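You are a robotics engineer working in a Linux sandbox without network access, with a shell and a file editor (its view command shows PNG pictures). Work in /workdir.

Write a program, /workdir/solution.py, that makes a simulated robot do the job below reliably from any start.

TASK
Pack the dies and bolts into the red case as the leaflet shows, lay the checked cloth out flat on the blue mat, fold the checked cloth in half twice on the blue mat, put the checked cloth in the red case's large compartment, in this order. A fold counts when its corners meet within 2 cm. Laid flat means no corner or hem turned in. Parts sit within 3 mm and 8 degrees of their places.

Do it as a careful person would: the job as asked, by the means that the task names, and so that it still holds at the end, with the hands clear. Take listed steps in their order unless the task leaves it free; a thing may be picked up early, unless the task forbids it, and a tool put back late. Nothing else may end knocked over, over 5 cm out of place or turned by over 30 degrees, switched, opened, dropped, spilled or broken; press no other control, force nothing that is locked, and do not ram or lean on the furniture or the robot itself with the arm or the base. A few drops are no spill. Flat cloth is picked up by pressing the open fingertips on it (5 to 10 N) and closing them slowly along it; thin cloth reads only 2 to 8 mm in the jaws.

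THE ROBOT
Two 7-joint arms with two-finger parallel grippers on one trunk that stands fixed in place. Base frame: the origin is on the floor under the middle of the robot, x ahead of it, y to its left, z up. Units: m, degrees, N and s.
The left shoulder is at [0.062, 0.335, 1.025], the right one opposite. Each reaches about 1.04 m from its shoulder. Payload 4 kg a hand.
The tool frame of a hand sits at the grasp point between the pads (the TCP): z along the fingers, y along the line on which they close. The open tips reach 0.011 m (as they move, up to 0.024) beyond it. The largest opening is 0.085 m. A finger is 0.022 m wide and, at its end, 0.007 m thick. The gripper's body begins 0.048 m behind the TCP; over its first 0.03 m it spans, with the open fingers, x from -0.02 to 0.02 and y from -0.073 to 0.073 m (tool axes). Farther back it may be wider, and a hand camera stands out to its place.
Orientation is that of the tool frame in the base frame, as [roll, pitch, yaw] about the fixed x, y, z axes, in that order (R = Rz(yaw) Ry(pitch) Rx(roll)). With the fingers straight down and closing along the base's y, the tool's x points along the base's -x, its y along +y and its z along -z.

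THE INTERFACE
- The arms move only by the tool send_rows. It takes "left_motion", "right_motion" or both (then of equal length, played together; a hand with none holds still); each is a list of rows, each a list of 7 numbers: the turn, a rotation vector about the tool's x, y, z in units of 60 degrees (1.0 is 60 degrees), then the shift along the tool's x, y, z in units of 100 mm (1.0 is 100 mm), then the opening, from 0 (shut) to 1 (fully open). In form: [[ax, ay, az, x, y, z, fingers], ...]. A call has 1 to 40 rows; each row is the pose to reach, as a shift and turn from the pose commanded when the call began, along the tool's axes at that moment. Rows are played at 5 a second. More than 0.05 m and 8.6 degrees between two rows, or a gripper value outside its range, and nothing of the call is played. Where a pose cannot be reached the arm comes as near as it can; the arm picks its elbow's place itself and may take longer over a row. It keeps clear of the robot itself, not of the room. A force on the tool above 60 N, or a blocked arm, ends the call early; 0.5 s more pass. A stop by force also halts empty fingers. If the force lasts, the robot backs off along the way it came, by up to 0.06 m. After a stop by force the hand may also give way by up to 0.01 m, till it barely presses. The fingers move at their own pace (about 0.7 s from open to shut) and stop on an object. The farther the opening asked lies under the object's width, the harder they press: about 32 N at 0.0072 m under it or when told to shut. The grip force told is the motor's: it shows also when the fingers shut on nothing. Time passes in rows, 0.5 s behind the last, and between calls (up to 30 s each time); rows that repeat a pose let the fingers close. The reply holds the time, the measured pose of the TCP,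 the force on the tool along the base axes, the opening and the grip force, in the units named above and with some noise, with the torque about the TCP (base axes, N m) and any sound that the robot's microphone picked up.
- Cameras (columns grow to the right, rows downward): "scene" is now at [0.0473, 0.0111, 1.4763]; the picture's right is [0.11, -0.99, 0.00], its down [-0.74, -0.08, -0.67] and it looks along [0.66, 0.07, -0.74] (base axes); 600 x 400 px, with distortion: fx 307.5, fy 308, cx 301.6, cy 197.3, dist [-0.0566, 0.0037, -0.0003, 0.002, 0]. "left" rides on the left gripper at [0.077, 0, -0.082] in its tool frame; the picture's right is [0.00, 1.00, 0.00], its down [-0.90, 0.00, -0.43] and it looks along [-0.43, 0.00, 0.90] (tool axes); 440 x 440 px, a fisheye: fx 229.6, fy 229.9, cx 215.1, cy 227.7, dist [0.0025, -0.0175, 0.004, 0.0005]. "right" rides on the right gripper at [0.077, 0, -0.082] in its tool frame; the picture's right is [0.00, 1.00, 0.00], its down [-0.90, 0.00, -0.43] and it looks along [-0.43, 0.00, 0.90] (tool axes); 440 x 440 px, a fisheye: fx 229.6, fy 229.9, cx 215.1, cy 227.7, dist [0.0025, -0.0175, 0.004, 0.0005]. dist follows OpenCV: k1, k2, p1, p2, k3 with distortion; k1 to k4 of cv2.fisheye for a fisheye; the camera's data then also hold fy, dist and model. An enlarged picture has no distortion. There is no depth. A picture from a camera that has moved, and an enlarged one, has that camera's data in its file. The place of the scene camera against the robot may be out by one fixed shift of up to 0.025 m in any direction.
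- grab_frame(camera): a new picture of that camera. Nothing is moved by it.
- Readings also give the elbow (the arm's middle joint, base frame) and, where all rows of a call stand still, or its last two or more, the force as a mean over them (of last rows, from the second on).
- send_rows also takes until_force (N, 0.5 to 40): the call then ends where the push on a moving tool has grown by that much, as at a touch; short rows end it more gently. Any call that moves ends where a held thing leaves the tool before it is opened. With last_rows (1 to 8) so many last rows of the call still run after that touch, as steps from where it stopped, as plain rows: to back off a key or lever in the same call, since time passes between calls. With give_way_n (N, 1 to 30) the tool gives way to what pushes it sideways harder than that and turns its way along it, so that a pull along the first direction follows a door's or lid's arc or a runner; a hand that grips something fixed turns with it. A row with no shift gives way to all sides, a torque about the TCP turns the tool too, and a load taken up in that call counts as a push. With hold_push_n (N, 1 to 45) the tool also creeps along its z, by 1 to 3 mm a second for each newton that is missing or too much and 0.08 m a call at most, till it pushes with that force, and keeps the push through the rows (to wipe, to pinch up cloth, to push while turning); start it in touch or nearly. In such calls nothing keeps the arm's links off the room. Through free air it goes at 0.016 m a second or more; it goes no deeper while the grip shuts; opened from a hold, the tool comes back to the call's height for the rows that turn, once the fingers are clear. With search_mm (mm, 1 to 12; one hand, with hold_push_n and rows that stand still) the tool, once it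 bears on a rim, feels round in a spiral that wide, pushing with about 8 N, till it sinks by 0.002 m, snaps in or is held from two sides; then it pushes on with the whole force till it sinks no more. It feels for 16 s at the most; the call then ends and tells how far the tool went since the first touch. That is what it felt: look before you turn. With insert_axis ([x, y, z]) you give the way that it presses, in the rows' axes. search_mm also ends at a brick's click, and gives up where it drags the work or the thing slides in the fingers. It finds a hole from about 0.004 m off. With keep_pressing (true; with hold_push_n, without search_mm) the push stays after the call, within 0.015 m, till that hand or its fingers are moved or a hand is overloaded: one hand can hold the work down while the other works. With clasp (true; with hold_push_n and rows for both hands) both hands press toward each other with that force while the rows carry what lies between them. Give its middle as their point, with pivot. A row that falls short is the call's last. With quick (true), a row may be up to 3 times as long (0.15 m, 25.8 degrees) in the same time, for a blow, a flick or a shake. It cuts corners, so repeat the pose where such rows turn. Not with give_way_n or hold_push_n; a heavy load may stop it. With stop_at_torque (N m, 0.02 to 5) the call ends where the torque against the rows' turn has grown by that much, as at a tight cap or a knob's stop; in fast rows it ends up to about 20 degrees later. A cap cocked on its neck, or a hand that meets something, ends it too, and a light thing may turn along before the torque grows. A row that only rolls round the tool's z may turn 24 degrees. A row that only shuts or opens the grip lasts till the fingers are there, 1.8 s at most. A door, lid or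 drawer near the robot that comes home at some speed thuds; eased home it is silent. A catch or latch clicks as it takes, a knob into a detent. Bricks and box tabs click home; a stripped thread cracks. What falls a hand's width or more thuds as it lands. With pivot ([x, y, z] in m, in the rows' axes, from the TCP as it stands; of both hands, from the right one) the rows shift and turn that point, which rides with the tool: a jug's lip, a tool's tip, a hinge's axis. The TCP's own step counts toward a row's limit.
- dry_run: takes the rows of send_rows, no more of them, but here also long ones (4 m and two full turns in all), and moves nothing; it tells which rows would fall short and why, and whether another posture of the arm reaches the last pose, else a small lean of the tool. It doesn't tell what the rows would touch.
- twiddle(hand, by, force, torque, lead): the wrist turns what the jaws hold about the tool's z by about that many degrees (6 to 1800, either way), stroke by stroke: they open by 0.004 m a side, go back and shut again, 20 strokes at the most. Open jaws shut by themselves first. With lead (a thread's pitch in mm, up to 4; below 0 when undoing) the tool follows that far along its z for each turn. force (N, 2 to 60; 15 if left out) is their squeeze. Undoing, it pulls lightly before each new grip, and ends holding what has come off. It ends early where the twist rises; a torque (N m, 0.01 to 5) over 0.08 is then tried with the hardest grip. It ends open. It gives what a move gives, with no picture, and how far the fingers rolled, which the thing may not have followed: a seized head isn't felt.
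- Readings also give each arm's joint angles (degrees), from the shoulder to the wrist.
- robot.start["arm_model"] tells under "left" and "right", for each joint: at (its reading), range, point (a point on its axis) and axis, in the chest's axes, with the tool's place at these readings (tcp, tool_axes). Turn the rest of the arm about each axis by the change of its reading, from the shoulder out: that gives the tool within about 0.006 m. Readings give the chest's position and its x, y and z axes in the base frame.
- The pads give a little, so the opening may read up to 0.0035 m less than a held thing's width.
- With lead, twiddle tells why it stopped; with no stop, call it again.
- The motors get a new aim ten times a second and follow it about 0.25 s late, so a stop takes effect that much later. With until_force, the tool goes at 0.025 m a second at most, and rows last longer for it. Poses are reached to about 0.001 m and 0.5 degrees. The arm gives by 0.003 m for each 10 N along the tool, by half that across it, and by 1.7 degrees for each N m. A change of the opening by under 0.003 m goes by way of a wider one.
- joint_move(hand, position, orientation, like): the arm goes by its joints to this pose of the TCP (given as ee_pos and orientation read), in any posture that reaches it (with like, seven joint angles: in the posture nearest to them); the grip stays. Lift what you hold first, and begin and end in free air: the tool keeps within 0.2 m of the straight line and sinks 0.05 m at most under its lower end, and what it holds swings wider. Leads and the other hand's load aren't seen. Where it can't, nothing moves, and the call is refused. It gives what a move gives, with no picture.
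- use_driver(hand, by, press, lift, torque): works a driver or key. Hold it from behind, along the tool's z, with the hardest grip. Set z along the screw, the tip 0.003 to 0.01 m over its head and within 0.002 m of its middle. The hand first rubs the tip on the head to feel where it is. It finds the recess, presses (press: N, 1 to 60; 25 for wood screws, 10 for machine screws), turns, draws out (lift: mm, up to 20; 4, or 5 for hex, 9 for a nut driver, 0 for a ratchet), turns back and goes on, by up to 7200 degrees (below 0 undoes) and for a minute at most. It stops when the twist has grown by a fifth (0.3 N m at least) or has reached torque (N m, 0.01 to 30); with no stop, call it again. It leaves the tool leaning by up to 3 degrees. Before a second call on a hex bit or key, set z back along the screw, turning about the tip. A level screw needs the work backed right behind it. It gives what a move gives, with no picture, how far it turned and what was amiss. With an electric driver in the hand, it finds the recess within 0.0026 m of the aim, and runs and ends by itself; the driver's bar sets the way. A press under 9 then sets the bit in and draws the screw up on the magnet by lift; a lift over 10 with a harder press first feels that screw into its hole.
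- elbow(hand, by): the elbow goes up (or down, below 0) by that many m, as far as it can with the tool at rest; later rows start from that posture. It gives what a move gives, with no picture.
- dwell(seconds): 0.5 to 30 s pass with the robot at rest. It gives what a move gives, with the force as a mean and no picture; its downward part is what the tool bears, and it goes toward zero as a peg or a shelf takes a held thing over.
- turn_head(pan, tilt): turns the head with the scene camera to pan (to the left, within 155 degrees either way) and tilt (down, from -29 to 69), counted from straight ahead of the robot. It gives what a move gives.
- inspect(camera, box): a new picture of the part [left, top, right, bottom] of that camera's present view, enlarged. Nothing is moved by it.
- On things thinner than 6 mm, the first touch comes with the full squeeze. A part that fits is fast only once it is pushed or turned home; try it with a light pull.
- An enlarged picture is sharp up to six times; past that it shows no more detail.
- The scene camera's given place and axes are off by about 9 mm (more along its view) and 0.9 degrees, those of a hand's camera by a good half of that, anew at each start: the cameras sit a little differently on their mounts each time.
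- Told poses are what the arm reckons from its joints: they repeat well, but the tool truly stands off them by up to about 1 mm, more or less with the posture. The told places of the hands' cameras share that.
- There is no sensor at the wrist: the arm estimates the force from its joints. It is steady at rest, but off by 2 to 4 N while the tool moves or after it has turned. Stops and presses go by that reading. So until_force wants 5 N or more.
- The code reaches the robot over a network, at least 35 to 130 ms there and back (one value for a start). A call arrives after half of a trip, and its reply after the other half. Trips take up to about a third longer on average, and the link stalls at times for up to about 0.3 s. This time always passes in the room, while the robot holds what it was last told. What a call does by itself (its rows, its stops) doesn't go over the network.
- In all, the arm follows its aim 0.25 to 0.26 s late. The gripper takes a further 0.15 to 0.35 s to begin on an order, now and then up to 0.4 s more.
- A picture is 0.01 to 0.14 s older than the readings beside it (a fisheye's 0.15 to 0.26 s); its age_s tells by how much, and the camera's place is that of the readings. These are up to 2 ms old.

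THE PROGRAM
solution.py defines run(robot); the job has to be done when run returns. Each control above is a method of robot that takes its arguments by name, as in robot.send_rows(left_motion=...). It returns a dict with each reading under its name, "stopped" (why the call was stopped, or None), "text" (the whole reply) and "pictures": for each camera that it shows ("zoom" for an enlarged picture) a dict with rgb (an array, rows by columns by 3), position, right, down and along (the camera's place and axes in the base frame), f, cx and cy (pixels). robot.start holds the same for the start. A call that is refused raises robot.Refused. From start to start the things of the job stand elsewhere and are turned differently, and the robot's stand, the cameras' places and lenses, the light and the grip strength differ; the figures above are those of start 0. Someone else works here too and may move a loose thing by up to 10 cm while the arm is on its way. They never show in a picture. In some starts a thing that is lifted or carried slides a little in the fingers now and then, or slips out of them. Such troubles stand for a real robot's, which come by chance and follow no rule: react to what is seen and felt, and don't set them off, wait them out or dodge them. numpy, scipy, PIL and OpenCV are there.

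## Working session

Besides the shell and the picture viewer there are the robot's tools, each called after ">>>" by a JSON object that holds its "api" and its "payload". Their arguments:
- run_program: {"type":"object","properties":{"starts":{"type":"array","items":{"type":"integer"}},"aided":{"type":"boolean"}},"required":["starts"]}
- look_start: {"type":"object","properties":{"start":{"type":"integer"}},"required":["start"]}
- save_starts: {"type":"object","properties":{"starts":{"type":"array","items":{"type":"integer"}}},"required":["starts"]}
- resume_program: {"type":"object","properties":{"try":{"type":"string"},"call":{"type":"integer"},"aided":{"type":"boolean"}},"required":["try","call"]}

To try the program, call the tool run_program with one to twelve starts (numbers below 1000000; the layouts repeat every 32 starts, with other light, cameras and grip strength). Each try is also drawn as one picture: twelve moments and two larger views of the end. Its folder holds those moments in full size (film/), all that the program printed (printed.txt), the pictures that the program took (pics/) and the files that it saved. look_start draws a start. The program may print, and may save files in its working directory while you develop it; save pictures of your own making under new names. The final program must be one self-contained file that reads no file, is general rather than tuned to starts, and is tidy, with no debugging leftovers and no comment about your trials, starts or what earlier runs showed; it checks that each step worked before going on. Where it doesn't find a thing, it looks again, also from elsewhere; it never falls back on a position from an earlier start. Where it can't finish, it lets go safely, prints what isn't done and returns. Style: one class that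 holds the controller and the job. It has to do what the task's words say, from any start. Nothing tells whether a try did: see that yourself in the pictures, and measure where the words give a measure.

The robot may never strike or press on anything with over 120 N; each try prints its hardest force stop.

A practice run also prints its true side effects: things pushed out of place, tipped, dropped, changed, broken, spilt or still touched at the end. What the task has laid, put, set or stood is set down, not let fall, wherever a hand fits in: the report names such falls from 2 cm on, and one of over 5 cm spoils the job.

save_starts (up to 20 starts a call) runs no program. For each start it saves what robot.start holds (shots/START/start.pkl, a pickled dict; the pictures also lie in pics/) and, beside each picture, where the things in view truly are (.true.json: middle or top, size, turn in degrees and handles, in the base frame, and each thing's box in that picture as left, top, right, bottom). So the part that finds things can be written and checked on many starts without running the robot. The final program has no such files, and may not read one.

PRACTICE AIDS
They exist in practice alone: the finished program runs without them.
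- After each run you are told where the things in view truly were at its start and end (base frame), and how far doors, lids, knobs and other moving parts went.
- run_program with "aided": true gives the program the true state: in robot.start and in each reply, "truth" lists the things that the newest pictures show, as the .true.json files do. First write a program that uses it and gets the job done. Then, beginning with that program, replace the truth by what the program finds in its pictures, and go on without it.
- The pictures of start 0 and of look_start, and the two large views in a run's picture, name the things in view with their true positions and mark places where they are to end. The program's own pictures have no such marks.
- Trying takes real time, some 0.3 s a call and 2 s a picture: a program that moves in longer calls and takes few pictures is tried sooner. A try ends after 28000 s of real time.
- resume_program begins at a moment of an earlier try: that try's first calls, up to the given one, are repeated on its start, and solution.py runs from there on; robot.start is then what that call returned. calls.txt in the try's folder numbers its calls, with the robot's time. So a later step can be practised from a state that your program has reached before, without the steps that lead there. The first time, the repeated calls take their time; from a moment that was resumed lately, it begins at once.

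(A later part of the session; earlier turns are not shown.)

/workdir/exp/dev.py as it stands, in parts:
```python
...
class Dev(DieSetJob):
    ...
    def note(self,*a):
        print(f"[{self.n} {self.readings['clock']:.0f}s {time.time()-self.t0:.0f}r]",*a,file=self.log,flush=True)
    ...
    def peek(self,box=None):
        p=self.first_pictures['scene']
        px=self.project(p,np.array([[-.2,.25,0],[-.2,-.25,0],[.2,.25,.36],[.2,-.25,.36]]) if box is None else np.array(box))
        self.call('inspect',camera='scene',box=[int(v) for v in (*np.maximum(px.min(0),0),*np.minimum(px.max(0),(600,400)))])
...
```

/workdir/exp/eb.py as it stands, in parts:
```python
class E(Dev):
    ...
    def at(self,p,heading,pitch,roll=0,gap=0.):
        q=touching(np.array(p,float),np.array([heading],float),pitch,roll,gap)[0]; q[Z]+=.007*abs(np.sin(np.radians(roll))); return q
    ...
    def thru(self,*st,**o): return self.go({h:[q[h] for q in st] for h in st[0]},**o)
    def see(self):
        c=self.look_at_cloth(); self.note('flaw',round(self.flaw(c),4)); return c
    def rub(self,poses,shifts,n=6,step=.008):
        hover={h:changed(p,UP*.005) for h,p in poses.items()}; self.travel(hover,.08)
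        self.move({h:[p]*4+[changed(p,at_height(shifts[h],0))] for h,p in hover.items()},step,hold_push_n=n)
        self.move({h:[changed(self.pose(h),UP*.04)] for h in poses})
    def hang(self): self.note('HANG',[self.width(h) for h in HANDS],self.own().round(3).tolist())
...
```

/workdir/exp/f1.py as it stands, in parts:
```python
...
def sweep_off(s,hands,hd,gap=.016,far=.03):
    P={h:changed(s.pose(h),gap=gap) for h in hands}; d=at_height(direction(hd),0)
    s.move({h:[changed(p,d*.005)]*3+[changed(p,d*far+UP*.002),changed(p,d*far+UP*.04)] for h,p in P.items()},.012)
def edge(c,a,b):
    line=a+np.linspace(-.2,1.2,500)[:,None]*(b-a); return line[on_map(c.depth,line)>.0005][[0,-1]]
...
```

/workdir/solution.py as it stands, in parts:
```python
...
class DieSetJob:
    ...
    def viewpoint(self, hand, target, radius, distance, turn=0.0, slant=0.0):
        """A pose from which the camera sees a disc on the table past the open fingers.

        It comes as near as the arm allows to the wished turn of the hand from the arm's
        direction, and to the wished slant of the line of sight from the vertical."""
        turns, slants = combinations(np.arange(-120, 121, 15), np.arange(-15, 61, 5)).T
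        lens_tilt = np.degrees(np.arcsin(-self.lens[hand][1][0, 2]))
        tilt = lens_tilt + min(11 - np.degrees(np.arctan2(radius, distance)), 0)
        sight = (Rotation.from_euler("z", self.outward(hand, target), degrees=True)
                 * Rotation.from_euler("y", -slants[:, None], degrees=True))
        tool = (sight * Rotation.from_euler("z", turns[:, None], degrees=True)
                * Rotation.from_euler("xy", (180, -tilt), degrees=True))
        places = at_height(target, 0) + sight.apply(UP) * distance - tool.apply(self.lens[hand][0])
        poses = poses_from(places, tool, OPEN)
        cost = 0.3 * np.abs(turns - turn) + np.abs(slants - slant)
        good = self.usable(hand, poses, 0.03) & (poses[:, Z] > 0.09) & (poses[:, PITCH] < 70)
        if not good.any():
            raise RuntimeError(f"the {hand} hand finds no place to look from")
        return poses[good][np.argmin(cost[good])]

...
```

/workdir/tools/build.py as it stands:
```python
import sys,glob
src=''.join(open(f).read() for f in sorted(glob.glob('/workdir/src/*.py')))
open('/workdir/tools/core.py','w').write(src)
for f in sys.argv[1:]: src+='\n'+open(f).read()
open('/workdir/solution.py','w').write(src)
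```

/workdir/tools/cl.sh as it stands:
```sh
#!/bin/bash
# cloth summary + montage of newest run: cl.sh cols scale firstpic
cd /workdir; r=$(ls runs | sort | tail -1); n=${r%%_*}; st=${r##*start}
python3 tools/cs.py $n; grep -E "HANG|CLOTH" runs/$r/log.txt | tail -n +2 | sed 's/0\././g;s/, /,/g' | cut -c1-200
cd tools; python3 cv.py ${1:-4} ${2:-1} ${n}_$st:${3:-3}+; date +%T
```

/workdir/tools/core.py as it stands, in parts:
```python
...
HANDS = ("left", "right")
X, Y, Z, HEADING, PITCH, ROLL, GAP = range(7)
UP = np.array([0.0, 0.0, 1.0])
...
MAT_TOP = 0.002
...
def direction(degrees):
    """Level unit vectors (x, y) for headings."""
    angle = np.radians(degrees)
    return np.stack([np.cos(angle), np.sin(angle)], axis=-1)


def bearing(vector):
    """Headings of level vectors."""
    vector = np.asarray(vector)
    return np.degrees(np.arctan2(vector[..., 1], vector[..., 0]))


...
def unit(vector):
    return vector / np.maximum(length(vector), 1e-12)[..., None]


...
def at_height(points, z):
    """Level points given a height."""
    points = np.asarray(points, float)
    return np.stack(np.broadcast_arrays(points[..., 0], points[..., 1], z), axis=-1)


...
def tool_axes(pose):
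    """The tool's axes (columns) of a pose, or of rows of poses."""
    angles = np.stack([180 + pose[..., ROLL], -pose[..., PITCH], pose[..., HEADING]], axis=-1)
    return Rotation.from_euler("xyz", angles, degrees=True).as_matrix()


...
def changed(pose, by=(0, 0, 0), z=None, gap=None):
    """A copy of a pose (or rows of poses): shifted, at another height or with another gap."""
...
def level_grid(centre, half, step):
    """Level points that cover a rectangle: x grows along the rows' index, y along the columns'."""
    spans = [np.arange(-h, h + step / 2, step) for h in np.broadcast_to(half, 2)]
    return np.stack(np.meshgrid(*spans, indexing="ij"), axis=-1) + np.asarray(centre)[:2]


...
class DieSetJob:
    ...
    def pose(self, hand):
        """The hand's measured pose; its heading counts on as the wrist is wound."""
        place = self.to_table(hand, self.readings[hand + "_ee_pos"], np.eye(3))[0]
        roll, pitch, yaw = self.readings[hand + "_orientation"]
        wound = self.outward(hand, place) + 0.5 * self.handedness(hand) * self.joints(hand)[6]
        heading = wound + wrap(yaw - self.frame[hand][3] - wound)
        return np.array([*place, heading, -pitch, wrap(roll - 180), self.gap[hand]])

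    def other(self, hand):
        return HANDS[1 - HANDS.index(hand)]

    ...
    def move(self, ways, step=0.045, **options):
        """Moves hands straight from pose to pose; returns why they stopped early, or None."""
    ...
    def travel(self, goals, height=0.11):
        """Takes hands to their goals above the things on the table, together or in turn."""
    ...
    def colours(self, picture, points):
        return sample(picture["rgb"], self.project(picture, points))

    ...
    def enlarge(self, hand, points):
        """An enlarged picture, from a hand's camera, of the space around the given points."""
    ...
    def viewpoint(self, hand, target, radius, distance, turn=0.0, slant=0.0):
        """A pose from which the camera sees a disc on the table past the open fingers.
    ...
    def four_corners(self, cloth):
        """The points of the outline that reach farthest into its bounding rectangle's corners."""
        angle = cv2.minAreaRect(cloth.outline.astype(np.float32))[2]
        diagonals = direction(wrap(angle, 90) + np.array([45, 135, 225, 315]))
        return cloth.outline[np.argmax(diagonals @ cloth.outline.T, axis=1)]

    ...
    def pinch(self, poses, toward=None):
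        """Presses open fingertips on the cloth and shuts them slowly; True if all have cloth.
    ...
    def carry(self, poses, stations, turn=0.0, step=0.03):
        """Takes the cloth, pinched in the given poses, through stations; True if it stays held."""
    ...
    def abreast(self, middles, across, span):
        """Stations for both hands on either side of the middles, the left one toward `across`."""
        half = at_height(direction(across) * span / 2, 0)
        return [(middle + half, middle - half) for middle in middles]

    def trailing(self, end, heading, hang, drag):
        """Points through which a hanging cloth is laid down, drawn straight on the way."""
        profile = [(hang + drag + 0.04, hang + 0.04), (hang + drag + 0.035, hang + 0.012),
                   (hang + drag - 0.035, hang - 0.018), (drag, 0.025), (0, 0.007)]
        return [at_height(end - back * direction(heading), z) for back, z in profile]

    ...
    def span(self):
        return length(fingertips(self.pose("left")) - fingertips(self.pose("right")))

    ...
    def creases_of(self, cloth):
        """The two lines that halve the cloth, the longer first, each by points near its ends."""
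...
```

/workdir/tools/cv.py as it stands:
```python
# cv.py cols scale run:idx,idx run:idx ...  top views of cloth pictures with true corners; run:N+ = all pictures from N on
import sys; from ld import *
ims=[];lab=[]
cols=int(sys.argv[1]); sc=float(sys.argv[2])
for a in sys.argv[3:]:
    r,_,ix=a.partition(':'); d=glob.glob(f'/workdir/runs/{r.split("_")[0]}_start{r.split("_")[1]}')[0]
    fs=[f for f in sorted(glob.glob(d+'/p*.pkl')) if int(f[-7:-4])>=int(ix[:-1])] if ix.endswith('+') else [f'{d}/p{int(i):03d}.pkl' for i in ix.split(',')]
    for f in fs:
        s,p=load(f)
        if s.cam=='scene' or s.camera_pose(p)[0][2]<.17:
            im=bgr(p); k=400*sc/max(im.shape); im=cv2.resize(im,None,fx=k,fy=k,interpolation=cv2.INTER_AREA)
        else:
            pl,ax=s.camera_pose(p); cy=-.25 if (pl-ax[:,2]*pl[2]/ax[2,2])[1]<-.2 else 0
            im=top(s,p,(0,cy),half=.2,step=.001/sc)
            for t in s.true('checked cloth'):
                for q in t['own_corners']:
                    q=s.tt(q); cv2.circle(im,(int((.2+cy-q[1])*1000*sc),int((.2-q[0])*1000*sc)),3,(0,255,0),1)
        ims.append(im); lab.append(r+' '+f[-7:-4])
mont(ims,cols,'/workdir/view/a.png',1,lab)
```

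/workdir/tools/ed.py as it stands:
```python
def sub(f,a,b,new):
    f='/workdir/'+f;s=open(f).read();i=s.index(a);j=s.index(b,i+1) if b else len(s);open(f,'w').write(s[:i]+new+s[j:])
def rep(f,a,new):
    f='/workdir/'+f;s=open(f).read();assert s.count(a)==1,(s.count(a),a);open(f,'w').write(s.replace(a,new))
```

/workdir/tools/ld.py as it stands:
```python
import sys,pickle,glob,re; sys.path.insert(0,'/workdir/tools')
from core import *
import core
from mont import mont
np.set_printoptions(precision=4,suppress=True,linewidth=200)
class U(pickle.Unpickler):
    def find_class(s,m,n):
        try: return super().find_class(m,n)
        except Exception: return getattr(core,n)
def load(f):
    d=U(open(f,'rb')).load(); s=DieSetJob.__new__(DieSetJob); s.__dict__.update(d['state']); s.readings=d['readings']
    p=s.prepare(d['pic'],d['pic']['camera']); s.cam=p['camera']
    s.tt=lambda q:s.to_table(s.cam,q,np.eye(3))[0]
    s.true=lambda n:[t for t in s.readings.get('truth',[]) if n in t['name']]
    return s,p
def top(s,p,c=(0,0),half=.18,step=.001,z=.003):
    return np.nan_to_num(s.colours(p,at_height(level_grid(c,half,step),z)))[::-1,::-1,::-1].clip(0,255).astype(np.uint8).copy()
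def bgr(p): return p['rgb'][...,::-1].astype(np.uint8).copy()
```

```bash
cd /workdir && cat >> exp/f1.py <<'E'
def deep(s,P,n,anchor=None):
    s.travel({h:changed(p,UP*.005) for h,p in P.items()},.08)
    for h,p in P.items():
        Q=changed(p,UP*.005); g=p[GAP]; ax=(-UP@tool_axes(p)).tolist()
        ks=(1,1,1,1,1,1,1,*np.linspace(1,.008/g,int(g/.006)),.008/g)
        sh=np.zeros(3) if anchor is None else at_height(direction(anchor),0)*g/2
        s.move({h:[changed(Q,sh*(1-k0),gap=k*g) for k0,k in zip(ks,ks[1:])]},hold_push_n=n,insert_axis=ax)
        q=s.pose(h); s.move({h:[changed(q,gap=.016),changed(q,gap=.016),changed(q,gap=0),changed(q,gap=0)]})
def tent2(s,c,n=18,gap=.044):
    K=s.four_corners(c); a,b=edge(c,(K[1]+K[2])/2,(K[0]+K[3])/2); u=unit(b-a); hd=bearing(u)
    deep(s,{'right':s.at((*(a+u*.006),MAT_TOP+.002),hd,36,0,gap),'left':s.at((*(b-u*.018),MAT_TOP+.002),hd,12,0,gap)},n)
    sp=s.span(); m=(a+b)/2; s.note('SPAN',sp)
    two=lambda y,z,r=0:{'left':s.at((m[0]+sp/2,y,z),0,12,r),'right':s.at((m[0]-sp/2,y,z),0,36,0)}
    s.thru(two(m[1],.16),step=.02); s.hang()
    s.thru(*[two(q[1],q[2]+.003) for q in s.trailing(np.array([0,-.05]),-90,.112,.03)],step=.025); s.hang()
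    sweep_off(s,HANDS,-90); return s.see()
def stow2(s,c,gap=.052,n=8):
    K=s.four_corners(c); a,b=edge(c,(K[0]+K[1])/2,(K[2]+K[3])/2); u=unit(b-a); h='right'
    s.travel({'left':s.rest['left']})
    deep(s,{h:s.at((*(b-u*(gap/2-.008)),MAT_TOP+.003),bearing(u)+90,10,5,gap)},n,bearing(-u))
    s.move({h:[s.at(p,0,5) for p in((-.068,-.14,.025),(-.068,-.19,.05),(-.068,-.28,.05),(-.068,-.33,.035),(-.068,-.345,.014))]},step=.025); s.hang()
    sweep_off(s,[h],-90,far=.025)
    s.travel({h:s.viewpoint(h,np.array([-.068,-.305]),.1,.25)})
    s.enlarge(h,at_height(level_grid((-.068,-.305),.12,.04),0)); s.hang()
E
cat > exp/e13.py <<'E'
FROM='020_start11'
def go(s):
    c=tent2(s,s.see()); stow2(s,c)
E
python3 tools/build.py exp/dev.py exp/eb.py exp/f1.py exp/e13.py
```

```text
(no output)
```

>>> {"api": "resume_program", "payload": {"try": "020_start11", "call": 87, "aided": true}}

```text
start 11: the program ran to its end; ended at 315 s after 20 calls; force stops 0; side effects: none; picture: runs/023_start11/film.png
truly, at the start (base frame, m): small socket die middle [0.759, 0.432, 0.751], turned 167.0 degrees; small spigot die middle [0.715, 0.318, 0.751], turned -101.0 degrees; medium socket die middle [0.543, 0.463, 0.752], turned 179.0 degrees; medium spigot die middle [0.541, 0.344, 0.752], turned -79.0 degrees; large socket die middle [0.539, 0.271, 0.753], turned -141.0 degrees; large spigot die middle [0.64, 0.285, 0.753], turned 165.0 degrees; die bolt middle [0.626, 0.083, 0.763], turned -18.0 degrees; die bolt middle [0.594, 0.374, 0.761], turned 136.0 degrees; checked cloth middle [0.849, 0.332, 0.757], its own corners [[0.819, 0.419, 0.747], [0.884, 0.385, 0.744], [0.815, 0.215, 0.743], [0.767, 0.356, 0.741]], 25% lying open; blue mat top [0.697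, 0.06, 0.742], turned -90.0 degrees; red case's large compartment top [0.629, -0.245, 0.744], turned -90.0 degrees
truly, at the end (base frame, m): small socket die middle [0.759, 0.432, 0.751], turned 167.0 degrees; small spigot die middle [0.715, 0.318, 0.751], turned -101.0 degrees; medium socket die middle [0.543, 0.463, 0.752], turned 179.0 degrees; medium spigot die middle [0.541, 0.344, 0.752], turned -79.0 degrees; large socket die middle [0.539, 0.271, 0.753], turned -141.0 degrees; large spigot die middle [0.64, 0.285, 0.753], turned 165.0 degrees; die bolt middle [0.572, 0.249, 0.761], turned 1.0 degrees; die bolt middle [0.594, 0.374, 0.761], turned 136.0 degrees; checked cloth middle [0.624, -0.252, 0.749], its own corners [[0.568, -0.182, 0.749], [0.567, -0.182, 0.745], [0.551, -0.213, 0.751], [0.597, -0.182, 0.768]], 27% lying open; blue mat top [0.697, 0.06, 0.742], turned -90.0 degrees; red case's large compartment top [0.629, -0.245, 0.744], turned -90.0 degrees; red die case middle [0.692, -0.245, 0.752], turned -90.0 degrees
```

```bash
cd /workdir; tools/cl.sh 5 1.2; grep -A1 hold_push runs/023*/log.txt | sed "s/'insert_axis.*]}//" | cut -c1-200
```

```text
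023_start11 |#2 0.51 f138 w8.4 w9.6 s110 |#12 0.28 f195 w6.8 [20 315s 299r
[8 283s 134r] HANG [.0024,.0028] [[-.134,-.012,.041],[-.131,-.019,.045],[-.153,-.0,.052],[-.114,.024,.02]]
[9 287s 170r] HANG [.0024,.0032] [[-.131,.054,.008],[-.135,.046,.005],[-.15,.048,.011],[-.112,.077,.023]]
[12 294s 195r] CLOTH .0193 [[-.128,.051,.008],[-.133,.044,.005],[-.144,.037,.01],[-.101,.068,.023]] (.28,.764)
[17 311s 282r] HANG [.0852,.0024] [[-.134,-.226,.01],[-.136,-.226,.007],[-.149,-.258,.013],[-.106,-.226,.031]]
[20 315s 299r] HANG [.0852,.0852] [[-.132,-.24,.011],[-.133,-.24,.007],[-.149,-.271,.013],[-.103,-.241,.03]]
04:33:01
[4 269s 43r]   send_rows {'right_motion': 14, 'hold_push_n': 18,  r[-0.1332 -0.0034  0.0322 -0.2256 36.8    -0.1     0.008 ] F[-0.2, -5.5, 17.2] w0.0084 g8.8  
[5 272s 65r]   send_rows {'right_motion': 4} r[-0.1337 -0.0039  0.0329 -0.2256 36.8    -0.1     0.    ] F[1.1, -1.6, 1.0] w0.0028 g22.8  
[6 277s 94r]   send_rows {'left_motion': 14, 'hold_push_n': 18,  l[-0.013  -0.0029  0.0304  0.3756 12.7    -0.2     0.008 ] F[-2.1, 1.8, 18.2] w0.0096 g7.0  
[7 280s 118r]   send_rows {'left_motion': 4} l[-0.0128 -0.0027  0.0305  0.3756 12.5    -0.3     0.    ] F[-1.1, -0.1, 1.5] w0.0024 g22.8  
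--
[15 304s 230r]   send_rows {'right_motion': 15, 'hold_push_n': 8,  r[-0.06   -0.0495  0.0315 -7.6256 10.2     5.      0.008 ] F[0.5, -4.9, 6.6] w0.0068 g4.0  
[16 307s 247r]   send_rows {'right_motion': 4} r[-0.06   -0.0498  0.0323 -7.6256 10.2     5.      0.    ] F[0.0, -1.9, 0.8] w0.0024 g23.0  
```

View /workdir/view/a.png

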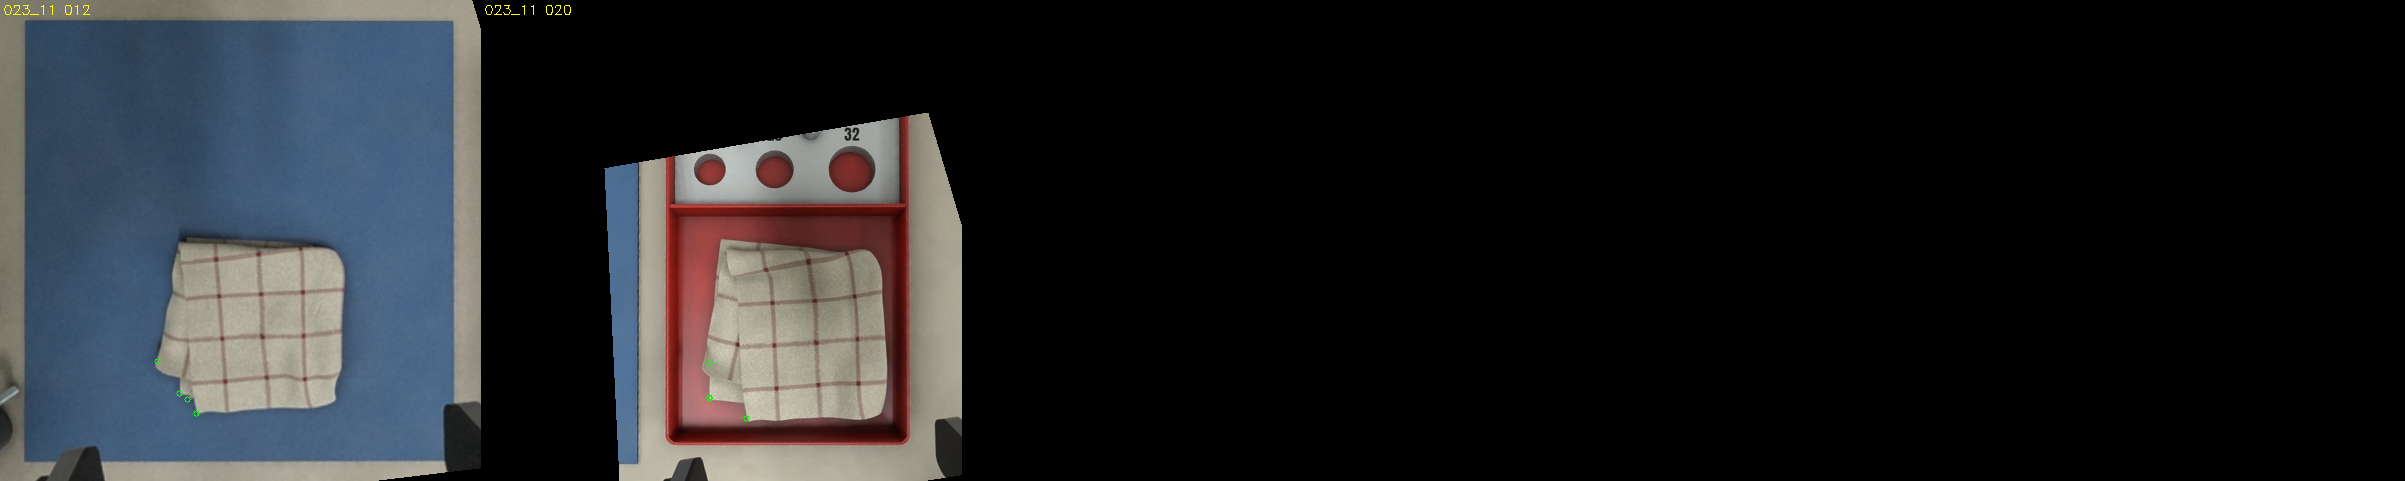

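```bash
cd /workdir && cat >> exp/f1.py <<'E'
def fold1x(s,c,gap=.03,x0=-.103,y1=.14):
    cr=[k for k in s.creases_of(c) if abs(k[0,1]-k[1,1])>.15][0]; L,R=sorted(cr,key=lambda p:-p[1]); b=bearing(L-R)
    P={'left':s.at((*L,MAT_TOP),b-180,12,0,gap),'right':s.at((*R,MAT_TOP),b,12,0,gap)}
    s.pinch(P); sp=s.span()-.002; m=(L+R)/2
    def two(q,a): 
        l,r=s.abreast([np.array(q)],a,sp)[0]; return {'left':s.at(l,a-180,8),'right':s.at(r,a,8)}
    s.thru(two((*m,.16),90),*[two((x0*k,0,.16),90+90*k) for k in (.25,.5,.75,1)],step=.025); s.hang()
    s.thru(*[two(q+UP*.002,180) for q in s.trailing(np.array([x0,y1]),-90,.12,.03)],step=.025); s.hang()
    sweep_off(s,HANDS,-90,.014); return s.see()
def page(s,c,h='right',hd=90,tilt=50,gap=.045,xe=-.213):
    o=c.outline; far=o[o[:,0]>o[:,0].max()-.012]; xf=np.median(far[:,0]); near=o[o[:,0]<-.17]; y=(near[:,1].min()+near[:,1].max())/2; yf=(far[:,1].min()+far[:,1].max())/2
    xc=xf-.1335; r=xc-xe; sg=-np.sign(hd); s.note('PAGE',xf,y,yf,r)
    s.travel({s.other(h):s.rest[s.other(h)]})
    G=s.at((xe,y,-.003),hd,0,sg*tilt,0); O=changed(G,gap=gap)
    s.travel({h:changed(O,(-.035,0,0))},.06); s.move({h:[O,O,G,G]},.012); s.hang(); s.peek([[-.26,y+.09,-.02],[-.13,y-.09,.03]])
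    W=[s.at((xc-r*np.cos(a)*k,y+(yf-y)*a/np.pi,r*np.sin(a)*k+.008*a/np.pi),hd,0,sg*(tilt-(tilt+20)*a/np.pi)) for a,k in zip(np.radians([30,60,90,120,150,180]),(.9,.9,.93,.9,.92,1))]
    s.move({h:W[:4]},.02); s.hang(); s.peek([[-.15,y+.1,0],[.05,y-.1,.12]]); s.move({h:W[4:]},.015); s.hang()
    sweep_off(s,[h],0); return s.see()
E
cat > exp/e13.py <<'E'
FROM='018_start11'
def go(s):
    c=fold1x(s,s.see(),y1=-.15); page(s,c)
E
python3 tools/build.py exp/dev.py exp/eb.py exp/f1.py exp/e13.py; cd tools; python3 -c "
from ld import *
for f in ('015_start11/p015','015_start3/p015','015_start1/p015','015_start13/p015'):
    fs=sorted(glob.glob('/workdir/runs/'+f.split('/')[0]+'/p*.pkl'))
    s,_=load(fs[-1]); out=[]
    for g in fs[:6]:
        _,p=load(g); xs=np.arange(-.19,-.25,-.001); rgb=s.colours(p,at_height(np.stack(np.meshgrid(xs,np.arange(-.1,.1,.01),indexing='ij'),-1),0)); v=np.nanmedian(rgb[...,0],1); out.append(round(xs[np.argmax(np.nan_to_num(v[:-2]-v[2:]))+1],3))
    print(f,out)
" 2>/dev/null
```

```text
015_start11/p015 [np.float64(-0.206), np.float64(-0.205), np.float64(-0.204), np.float64(-0.203), np.float64(-0.204), np.float64(-0.205)]
015_start3/p015 [np.float64(-0.204), np.float64(-0.204), np.float64(-0.204), np.float64(-0.205), np.float64(-0.205), np.float64(-0.205)]
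015_start1/p015 [np.float64(-0.205), np.float64(-0.203), np.float64(-0.204), np.float64(-0.208), np.float64(-0.206), np.float64(-0.204)]
015_start13/p015 [np.float64(-0.204), np.float64(-0.204), np.float64(-0.204), np.float64(-0.204), np.float64(-0.204), np.float64(-0.205)]
```

```bash
cd /workdir && sed -i 's/x0=-.103/x0=-.097/; s/xe=-.213/xe=-.210/' exp/f1.py && python3 tools/build.py exp/dev.py exp/eb.py exp/f1.py exp/e13.py
```

```text
(no output)
```

>>> {"api": "resume_program", "payload": {"try": "018_start11", "call": 78, "aided": true}}

```text
start 11: the program ran to its end; ended at 251 s after 10 calls; force stops 0; side effects: none; picture: runs/024_start11/film.png
truly, at the start (base frame, m): small socket die middle [0.759, 0.432, 0.751], turned 167.0 degrees; small spigot die middle [0.715, 0.318, 0.751], turned -101.0 degrees; medium socket die middle [0.543, 0.463, 0.752], turned 179.0 degrees; medium spigot die middle [0.541, 0.344, 0.752], turned -79.0 degrees; large socket die middle [0.539, 0.271, 0.753], turned -141.0 degrees; large spigot die middle [0.64, 0.285, 0.753], turned 165.0 degrees; die bolt middle [0.626, 0.083, 0.763], turned -18.0 degrees; die bolt middle [0.594, 0.374, 0.761], turned 136.0 degrees; checked cloth middle [0.849, 0.332, 0.757], its own corners [[0.819, 0.419, 0.747], [0.884, 0.385, 0.744], [0.815, 0.215, 0.743], [0.767, 0.356, 0.741]], 25% lying open; blue mat top [0.697, 0.06, 0.742], turned -90.0 degrees; red case's large compartment top [0.629, -0.245, 0.744], turned -90.0 degrees
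truly, at the end (base frame, m): small socket die middle [0.759, 0.432, 0.751], turned 167.0 degrees; small spigot die middle [0.715, 0.318, 0.751], turned -101.0 degrees; medium socket die middle [0.543, 0.463, 0.752], turned 179.0 degrees; medium spigot die middle [0.541, 0.344, 0.752], turned -79.0 degrees; large socket die middle [0.539, 0.271, 0.753], turned -141.0 degrees; large spigot die middle [0.64, 0.285, 0.753], turned 165.0 degrees; die bolt middle [0.572, 0.249, 0.761], turned 1.0 degrees; die bolt middle [0.594, 0.374, 0.761], turned 136.0 degrees; checked cloth middle [0.696, 0.052, 0.749], its own corners [[0.723, -0.073, 0.743], [0.717, -0.079, 0.743], [0.631, 0.169, 0.743], [0.637, 0.171, 0.746]], 37% lying open; blue mat top [0.697, 0.06, 0.742], turned -90.0 degrees; red case's large compartment top [0.629, -0.245, 0.744], turned -90.0 degrees; red die case middle [0.692, -0.245, 0.752], turned -90.0 degrees
EXC
```

```bash
cd /workdir; tools/cl.sh 4 1.1; grep -E "PAGE|reach" runs/024*/log.txt | cut -c1-300
```

```text
024_start11 |#2 0.99 f9 w2.0/2.0 |#10 0.37 f188 ValueError: zero-size array to reduction operation minimum which has no identity [10 251s 80r
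[6 241s 46r] HANG [.002,.002] [[.019,-.123,.04],[.019,-.125,.043],[-.05,.128,.042],[-.05,.126,.048]]
[7 243s 63r] HANG [.002,.002] [[.017,-.124,.039],[.017,-.127,.044],[-.068,.121,.042],[-.068,.119,.048]]
[10 251s 80r] CLOTH .026 [[.023,-.132,.005],[.017,-.138,.005],[-.068,.11,.005],[-.062,.112,.008]] (.37,.77)
04:36:30
[6 241s 46r]   send_rows {'left_motion': 19, 'right_motion': 19} l[ -0.0448   0.1104   0.1851 -73.3244   8.      -0.2      0.    ] F[1.0, -0.4, -0.3] w0.002 g22.9 r[  0.0206  -0.1092   0.1843 101.3744   8.3     -0.4      0.    ] F[2.4, -2.1, 0.5] w0.002 g22.5  {'right hand out of reach, approached a
[7 243s 63r]   send_rows {'left_motion': 23, 'right_motion': 23} l[ -0.0605   0.1034   0.1844 -65.8244   8.      -0.3      0.    ] F[-0.2, -0.4, 0.3] w0.002 g23.2 r[  0.0197  -0.1067   0.184  103.4744   8.3     -0.6      0.    ] F[2.5, -2.2, 0.1] w0.002 g23.2  {'right hand out of reach, approached a
```

View /workdir/view/a.png

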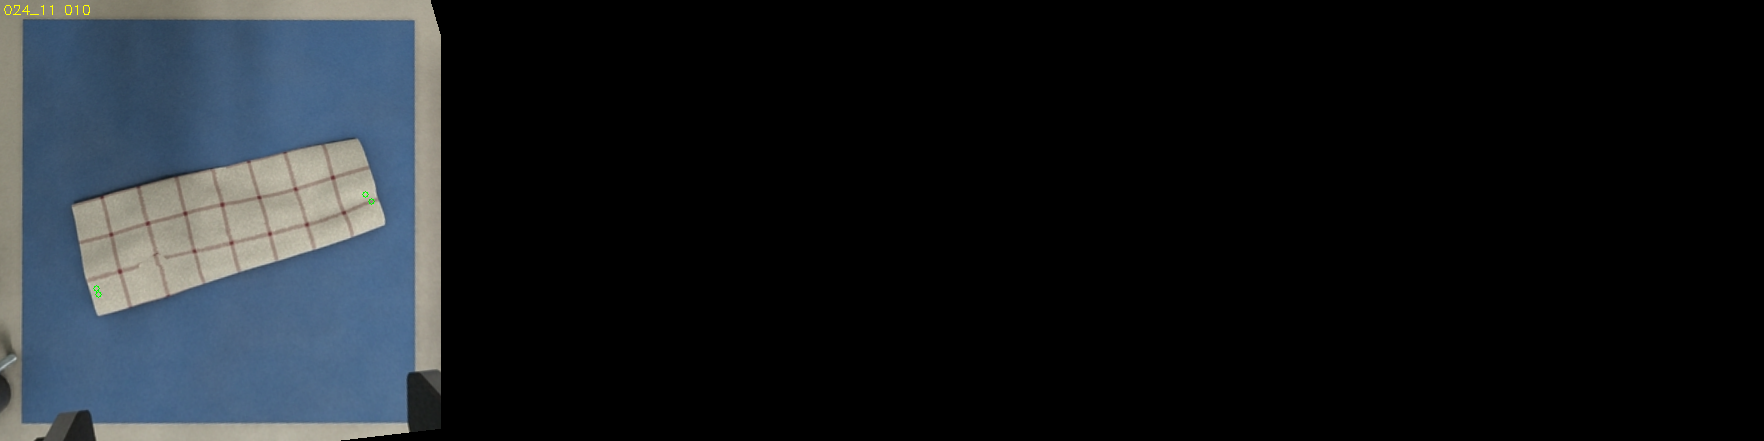

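```bash
cd /workdir && cat > /tmp/e.py <<'E'
import sys; sys.path.insert(0,'tools')
from ed import *
sub('exp/f1.py','    def two(q,a): ','    sweep_off(s,HANDS,-90,.014)','''    for k in (0,.33,.66,1): s.carry(P,s.abreast([np.array([x0*k+m[0]*(1-k),.1*k,.16])],90-90*k,sp),-90*k)
    s.hang(); s.carry(P,s.abreast(s.trailing(np.array([x0,y1]),-90,.12,.03),0,sp),-90,.025); s.hang()
''')
E
python3 /tmp/e.py; cat > exp/e13.py <<'E'
FROM='018_start11'
def go(s):
    c=fold1x(s,s.see(),y1=.02); page(s,c,'left',-90)
E
sed -i 's/(tilt+20)\*a/(tilt+0)*a/' exp/f1.py; python3 tools/build.py exp/dev.py exp/eb.py exp/f1.py exp/e13.py
```

```text
(no output)
```

>>> {"api": "resume_program", "payload": {"try": "018_start11", "call": 78, "aided": true}}

```text
start 11: the program ran to its end; ended at 288 s after 24 calls; force stops 0; side effects: none; picture: runs/025_start11/film.png
truly, at the start (base frame, m): small socket die middle [0.759, 0.432, 0.751], turned 167.0 degrees; small spigot die middle [0.715, 0.318, 0.751], turned -101.0 degrees; medium socket die middle [0.543, 0.463, 0.752], turned 179.0 degrees; medium spigot die middle [0.541, 0.344, 0.752], turned -79.0 degrees; large socket die middle [0.539, 0.271, 0.753], turned -141.0 degrees; large spigot die middle [0.64, 0.285, 0.753], turned 165.0 degrees; die bolt middle [0.626, 0.083, 0.763], turned -18.0 degrees; die bolt middle [0.594, 0.374, 0.761], turned 136.0 degrees; checked cloth middle [0.849, 0.332, 0.757], its own corners [[0.819, 0.419, 0.747], [0.884, 0.385, 0.744], [0.815, 0.215, 0.743], [0.767, 0.356, 0.741]], 25% lying open; blue mat top [0.697, 0.06, 0.742], turned -90.0 degrees; red case's large compartment top [0.629, -0.245, 0.744], turned -90.0 degrees
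truly, at the end (base frame, m): small socket die middle [0.759, 0.432, 0.751], turned 167.0 degrees; medium socket die middle [0.543, 0.463, 0.752], turned 179.0 degrees; medium spigot die middle [0.541, 0.344, 0.752], turned -79.0 degrees; large socket die middle [0.539, 0.271, 0.753], turned -141.0 degrees; large spigot die middle [0.64, 0.285, 0.753], turned 165.0 degrees; die bolt middle [0.579, 0.226, 0.747], turned 8.0 degrees; die bolt middle [0.594, 0.374, 0.761], turned 136.0 degrees; checked cloth middle [0.678, 0.127, 0.748], its own corners [[0.627, 0.21, 0.743], [0.774, 0.164, 0.752], [0.746, 0.179, 0.752], [0.746, 0.178, 0.75]], 30% lying open; blue mat top [0.697, 0.06, 0.742], turned -90.0 degrees; red case's large compartment top [0.629, -0.245, 0.744], turned -90.0 degrees; leaflet middle [1.071, 0.044, 0.873], turned -101.0 degrees; red die case middle [0.692, -0.245, 0.752], turned -90.0 degrees
```

```bash
cd /workdir; tools/cl.sh 4 1.1; grep -E "PAGE|reach" runs/025*/log.txt | cut -c1-300
```

```text
025_start11 |#2 0.99 f10 w2.0/2.0 (#10 10 (left hand): the arm was blocked (upper arm on something ) |#14 0.5 f155 |#24 0.3 f159 [24 288s 157r
[9 251s 81r] HANG [.002,.002] [[-.204,.101,.045],[-.203,.111,.051],[.047,.097,.053],[.045,.096,.058]]
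[11 257s 102r] HANG [.002,.002] [[-.22,.136,-.003],[-.218,.133,.005],[.043,.139,.018],[.043,.134,.016]]
[14 266s 115r] CLOTH .0299 [[-.218,.132,-.002],[-.215,.128,.005],[.046,.12,.018],[.046,.117,.016]] (.5,.756)
[17 276s 124r] HANG [.0016,.0852] [[-.217,.132,-.002],[-.216,.128,.006],[.046,.12,.018],[.045,.117,.016]]
[19 280s 137r] HANG [.0016,.0852] [[-.123,.156,.005],[-.056,.099,.104],[.046,.12,.017],[.046,.117,.016]]
[21 282s 146r] HANG [.0016,.0852] [[-.082,.15,.005],[.055,.101,.026],[.048,.12,.013],[.047,.119,.012]]
[24 288s 157r] CLOTH .0288 [[-.072,.151,.005],[.075,.105,.014],[.047,.12,.014],[.047,.119,.012]] (.3,.776)
04:39:58
[14 266s 115r] PAGE 0.049565981710205126 0.0740500330515014 0.05610754813322171 0.1260659817102051
[22 284s 151r]   send_rows {'left_motion': 10} l[  0.0636   0.0556   0.0329 -90.2244   0.2      0.3      0.016 ] F[0.0, -2.4, 0.0] w0.0156 g0.0  {'left hand out of reach, approached as far as the arm can': 'row 6 (row 6: joint 4 at its end (1 is at the shoulder); short by 0.009 m and 0.0 degrees)', 
[23 288s 156r]   send_rows {'left_motion': 17, 'right_motion': 17} l[  0.0608   0.056    0.0808 -90.2244   0.2      0.8      0.085 ] F[-0.1, -0.9, -0.3] w0.0156 g0.1 r[-0.2565 -0.512   0.2005  0.2744 -0.1     0.      0.085 ] F[0.4, -2.2, -0.6] w0.0852 g0.0  {'left hand out of reach, approached as fa
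```

View /workdir/view/a.png

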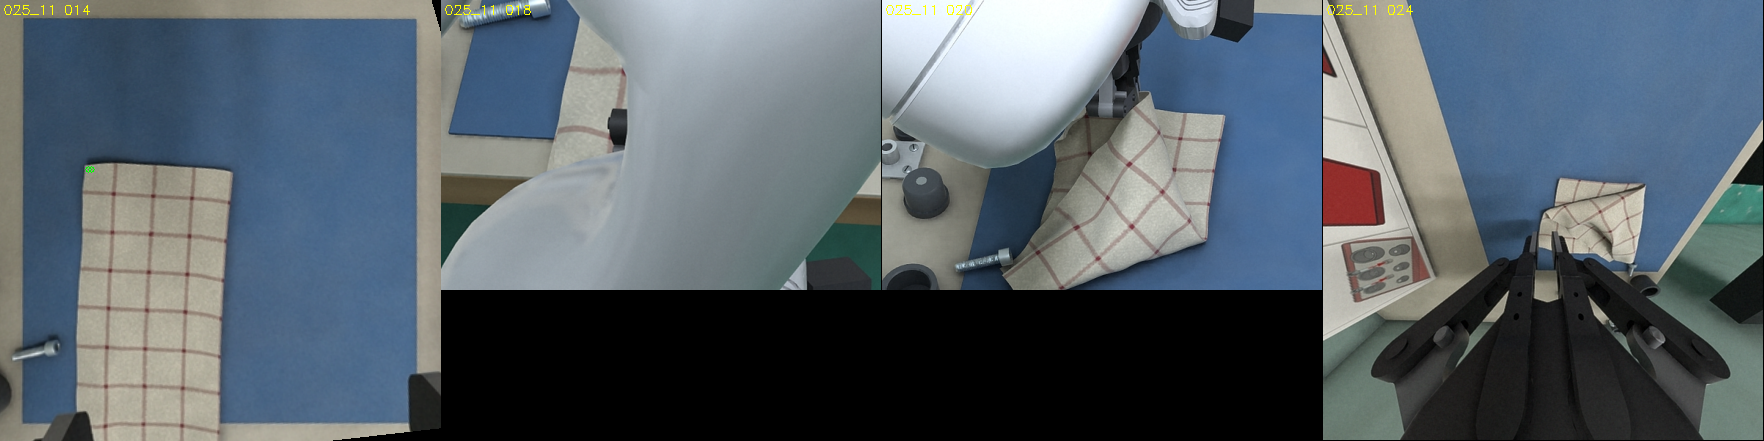

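```bash
cd /workdir && grep -h -o "stopped in.*" runs/025*/log.txt runs/015_start{0,8,17}/log.txt | grep block | cut -c1-200; grep -h "upper arm" runs/025*/log.txt runs/015_start{0,8,17}/log.txt | cut -c1-150; cat > exp/e13.py <<'E'
FROM='025_start11'
def go(s):
    c=s.see(); s.rub({'left':s.at((-.15,.045,.004),0,30,0,.05)},{'left':(-.024,0)},n=12); page(s,s.see(),'left',-90)
E
python3 tools/build.py exp/dev.py exp/eb.py exp/f1.py exp/e13.py
```

```text
stopped in row 10 (left hand): the arm was blocked (upper arm on something outside); the commanded pose is now the measured one {'the left upper arm leant on something, up to 39 N': '', 'stops so far'
stopped in row 3 (left hand): the arm was blocked (upper arm on something outside); the commanded pose is now the measured one {'the left upper arm leant on something, up to 34 N': '', 'stops so far':
stopped in row 2 (left hand): the arm was blocked (upper arm on something outside); the commanded pose is now the measured one {'the left upper arm leant on something, up to 40 N': '', 'hardest press 
stopped in row 4 (left hand): the arm was blocked; the commanded pose is now the measured one {'the left upper arm leant on something, up to 47 N': '', 'hardest press of base, trunk or arm so far': '3
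stopped in row 12 (left hand): the arm was blocked (upper arm on something outside); the commanded pose is now the measured one {'the left upper arm leant on something, up to 43 N': '', 'hardest press
stopped in row 8 (left hand): the arm was blocked (upper arm on something outside); the commanded pose is now the measured one {'the left upper arm leant on something, up to 49 N': '', 'hardest press 
[10 254s 91r]   send_rows {'left_motion': 23, 'right_motion': 23} l[   0.0209    0.2081    0.1696 -183.2244  -15.8       9.8       0.    ] F[-3.1, -6.
[11 257s 102r]   send_rows {'left_motion': 10, 'right_motion': 10} l[   0.0243    0.0231    0.031  -182.0244  -11.8       0.        0.    ] F[-8.0, -2
[22 63s 70r]   send_rows {'left_motion': 12} l[-0.1222  0.1785  0.0869 -1.1523 60.2     1.8     0.04  ] F[-2.4, 1.2, -0.9] w0.04 g0.2 stopped in row 3
[23 64s 71r]   send_rows {'left_motion': 16, 'hold_push_n': 8} l[-0.1182  0.1704  0.0783 -2.2523 58.5     1.7     0.    ] F[-1.7, 0.9, 0.9] w0.04 g0.0
[24 65s 72r]   send_rows {'left_motion': 2} l[-0.1194  0.1691  0.0908 -2.3523 58.4     1.6     0.    ] F[-1.3, 1.6, 0.2] w0.0 g25.7  {'the left upper 
[25 67s 74r]   send_rows {'left_motion': 4} l[-0.1224  0.1603  0.104  -3.0523 57.9     1.2     0.03  ] F[-1.7, 1.3, -0.6] w0.0299 g0.0 stopped in row 
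[26 70s 77r]   send_rows {'left_motion': 9, 'right_motion': 9} l[-0.0571 -0.0054  0.2651  6.7477 11.3    -0.1     0.085 ] F[-2.5, 3.7, -2.1] w0.0849 g
[18 56s 68r]   send_rows {'left_motion': 16} l[-0.0919  0.3153  0.0807 -1.1638 65.2     0.3     0.06  ] F[6.6, -1.2, -0.7] w0.0348 g42.0 stopped in ro
[18 54s 58r]   send_rows {'left_motion': 18} l[-0.0181  0.1055  0.0811 -0.7364 64.7    -0.3     0.06  ] F[-1.5, -3.2, -12.1] w0.0301 g25.7 stopped in 
[19 59s 65r]   joint_move {} l[-0.0182  0.1057  0.0808 -0.6364 64.6    -0.4     0.06  ] F[-0.2, 0.5, -11.5] w0.0301 g25.6  {'the left upper arm leant 
```

>>> {"api": "resume_program", "payload": {"try": "025_start11", "call": 91, "aided": true}}

```text
start 11: the program ran to its end; ended at 300 s after 17 calls; force stops 0; side effects: none; picture: runs/026_start11/film.png
truly, at the start (base frame, m): small socket die middle [0.759, 0.432, 0.751], turned 167.0 degrees; small spigot die middle [0.715, 0.318, 0.751], turned -101.0 degrees; medium socket die middle [0.543, 0.463, 0.752], turned 179.0 degrees; medium spigot die middle [0.541, 0.344, 0.752], turned -79.0 degrees; large socket die middle [0.539, 0.271, 0.753], turned -141.0 degrees; large spigot die middle [0.64, 0.285, 0.753], turned 165.0 degrees; die bolt middle [0.626, 0.083, 0.763], turned -18.0 degrees; die bolt middle [0.594, 0.374, 0.761], turned 136.0 degrees; checked cloth middle [0.849, 0.332, 0.757], its own corners [[0.819, 0.419, 0.747], [0.884, 0.385, 0.744], [0.815, 0.215, 0.743], [0.767, 0.356, 0.741]], 25% lying open; blue mat top [0.697, 0.06, 0.742], turned -90.0 degrees; red case's large compartment top [0.629, -0.245, 0.744], turned -90.0 degrees
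truly, at the end (base frame, m): small socket die middle [0.759, 0.432, 0.751], turned 167.0 degrees; small spigot die middle [0.715, 0.318, 0.751], turned -101.0 degrees; medium socket die middle [0.543, 0.463, 0.752], turned 179.0 degrees; medium spigot die middle [0.541, 0.344, 0.752], turned -79.0 degrees; large socket die middle [0.539, 0.271, 0.753], turned -141.0 degrees; large spigot die middle [0.64, 0.285, 0.753], turned 165.0 degrees; die bolt middle [0.579, 0.226, 0.747], turned 8.0 degrees; die bolt middle [0.594, 0.374, 0.761], turned 136.0 degrees; checked cloth middle [0.599, 0.123, 0.743], its own corners [[0.477, 0.19, 0.723], [0.472, 0.18, 0.729], [0.73, 0.18, 0.754], [0.731, 0.175, 0.754]], 49% lying open; blue mat top [0.697, 0.06, 0.742], turned -90.0 degrees; red case's large compartment top [0.629, -0.245, 0.744], turned -90.0 degrees; red die case middle [0.692, -0.245, 0.752], turned -90.0 degrees
```

```bash
cd /workdir; tools/cl.sh 4 1.1; grep -E "PAGE|reach" runs/026*/log.txt | cut -c1-300
```

```text
026_start11 |#2 0.5 f155 w51.2 (#5 1 (left hand): the held thing left the tool; the commanded p) |#7 0.49 f162 |#17 0.49 f161 [17 300s 60r
[7 277s 22r] CLOTH .0281 [[-.221,.132,-.015],[-.227,.127,-.007],[.031,.12,.017],[.032,.116,.016]] (.49,.755)
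[10 287s 35r] HANG [.0,.0852] [[-.22,.132,-.016],[-.224,.116,-.011],[.031,.12,.016],[.032,.116,.016]]
[12 290s 43r] HANG [.0,.0852] [[-.222,.132,-.015],[-.227,.122,-.009],[.031,.12,.016],[.032,.116,.016]]
[14 293s 47r] HANG [.0,.0852] [[-.222,.132,-.015],[-.227,.122,-.009],[.031,.12,.016],[.032,.116,.016]]
[17 300s 60r] CLOTH .0283 [[-.222,.132,-.015],[-.227,.122,-.009],[.031,.121,.016],[.032,.116,.016]] (.49,.755)
04:43:06
[7 277s 22r] PAGE 0.03598405134129645 0.07371691986820589 0.05650069908717491 0.11248405134129644
[16 300s 59r]   send_rows {'left_motion': 16, 'right_motion': 16} l[-0.0555 -0.0039  0.2573  2.3756 11.3    -0.3     0.085 ] F[0.5, -0.6, -1.4] w0.0852 g0.0 r[-0.2567 -0.5119  0.1997 -0.2256 -0.1     0.      0.085 ] F[0.6, -0.7, 0.4] w0.0852 g0.1  {'left hand out of reach, approached as far as the a
```

View /workdir/view/a.png

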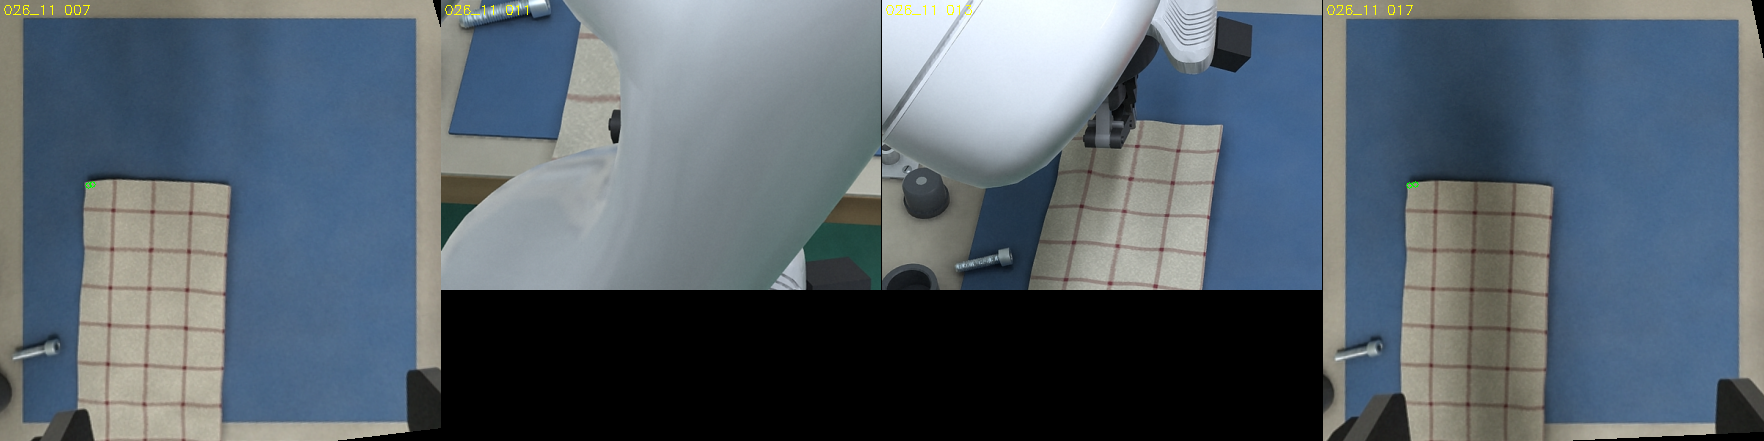

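```bash
cd /workdir && sed -i "s/ g{r\[h+'_grasp_force'\]}\"/ g{r[h+'_grasp_force']} e{self.to_table(h,r[h+'_elbow'],np.eye(3))[0].round(2)} j{self.joints(h).round().astype(int).tolist()}\"/" exp/dev.py && cat >> exp/f1.py <<'E'
def tent3(s,c,gap=.032,back=.02,inset=.005):
    K=s.four_corners(c); a,b=edge(c,(K[1]+K[2])/2,(K[0]+K[3])/2); u=unit(b-a); hd=bearing(u)
    s.rub({'left':s.at((*(a+u*.016),MAT_TOP+.003),hd,10,0,0.002)},{'left':u*back},n=3,step=.007)
    s.travel({'left':s.viewpoint('left',a,.05,.16,20)}); s.enlarge('left',at_height(level_grid(a+u*.02,.06,.03),0))
    s.pinch({'right':s.at((*(a+u*inset),MAT_TOP),hd,36,0,gap),'left':s.at((*(b-u*.016),MAT_TOP+.002),hd,12,0,gap)})
    sp=s.span(); m=(a+b)/2; s.note('SPAN',sp)
    two=lambda y,z,r=0:{'left':s.at((m[0]+sp/2,y,z),0,12,r),'right':s.at((m[0]-sp/2,y,z),0,36,0)}
    s.thru(two(m[1],.16),step=.02); s.hang()
    s.thru(*[two(q[1],q[2]+.003) for q in s.trailing(np.array([0,-.05]),-90,.118,.03)],step=.025); s.hang()
    sweep_off(s,HANDS,-90); return s.see()
E
cat > exp/e13.py <<'E'
FROM='020_start11'
def go(s):
    c=tent3(s,s.see())
E
sed -i 's/\[2\]<.17/[2]<.22/' tools/cv.py; python3 tools/build.py exp/dev.py exp/eb.py exp/f1.py exp/e13.py; sed -i 's/(poses\[:, Z\] > 0.09)/(poses[:, Z] > 0.05)/' solution.py
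```

```text
(no output)
```

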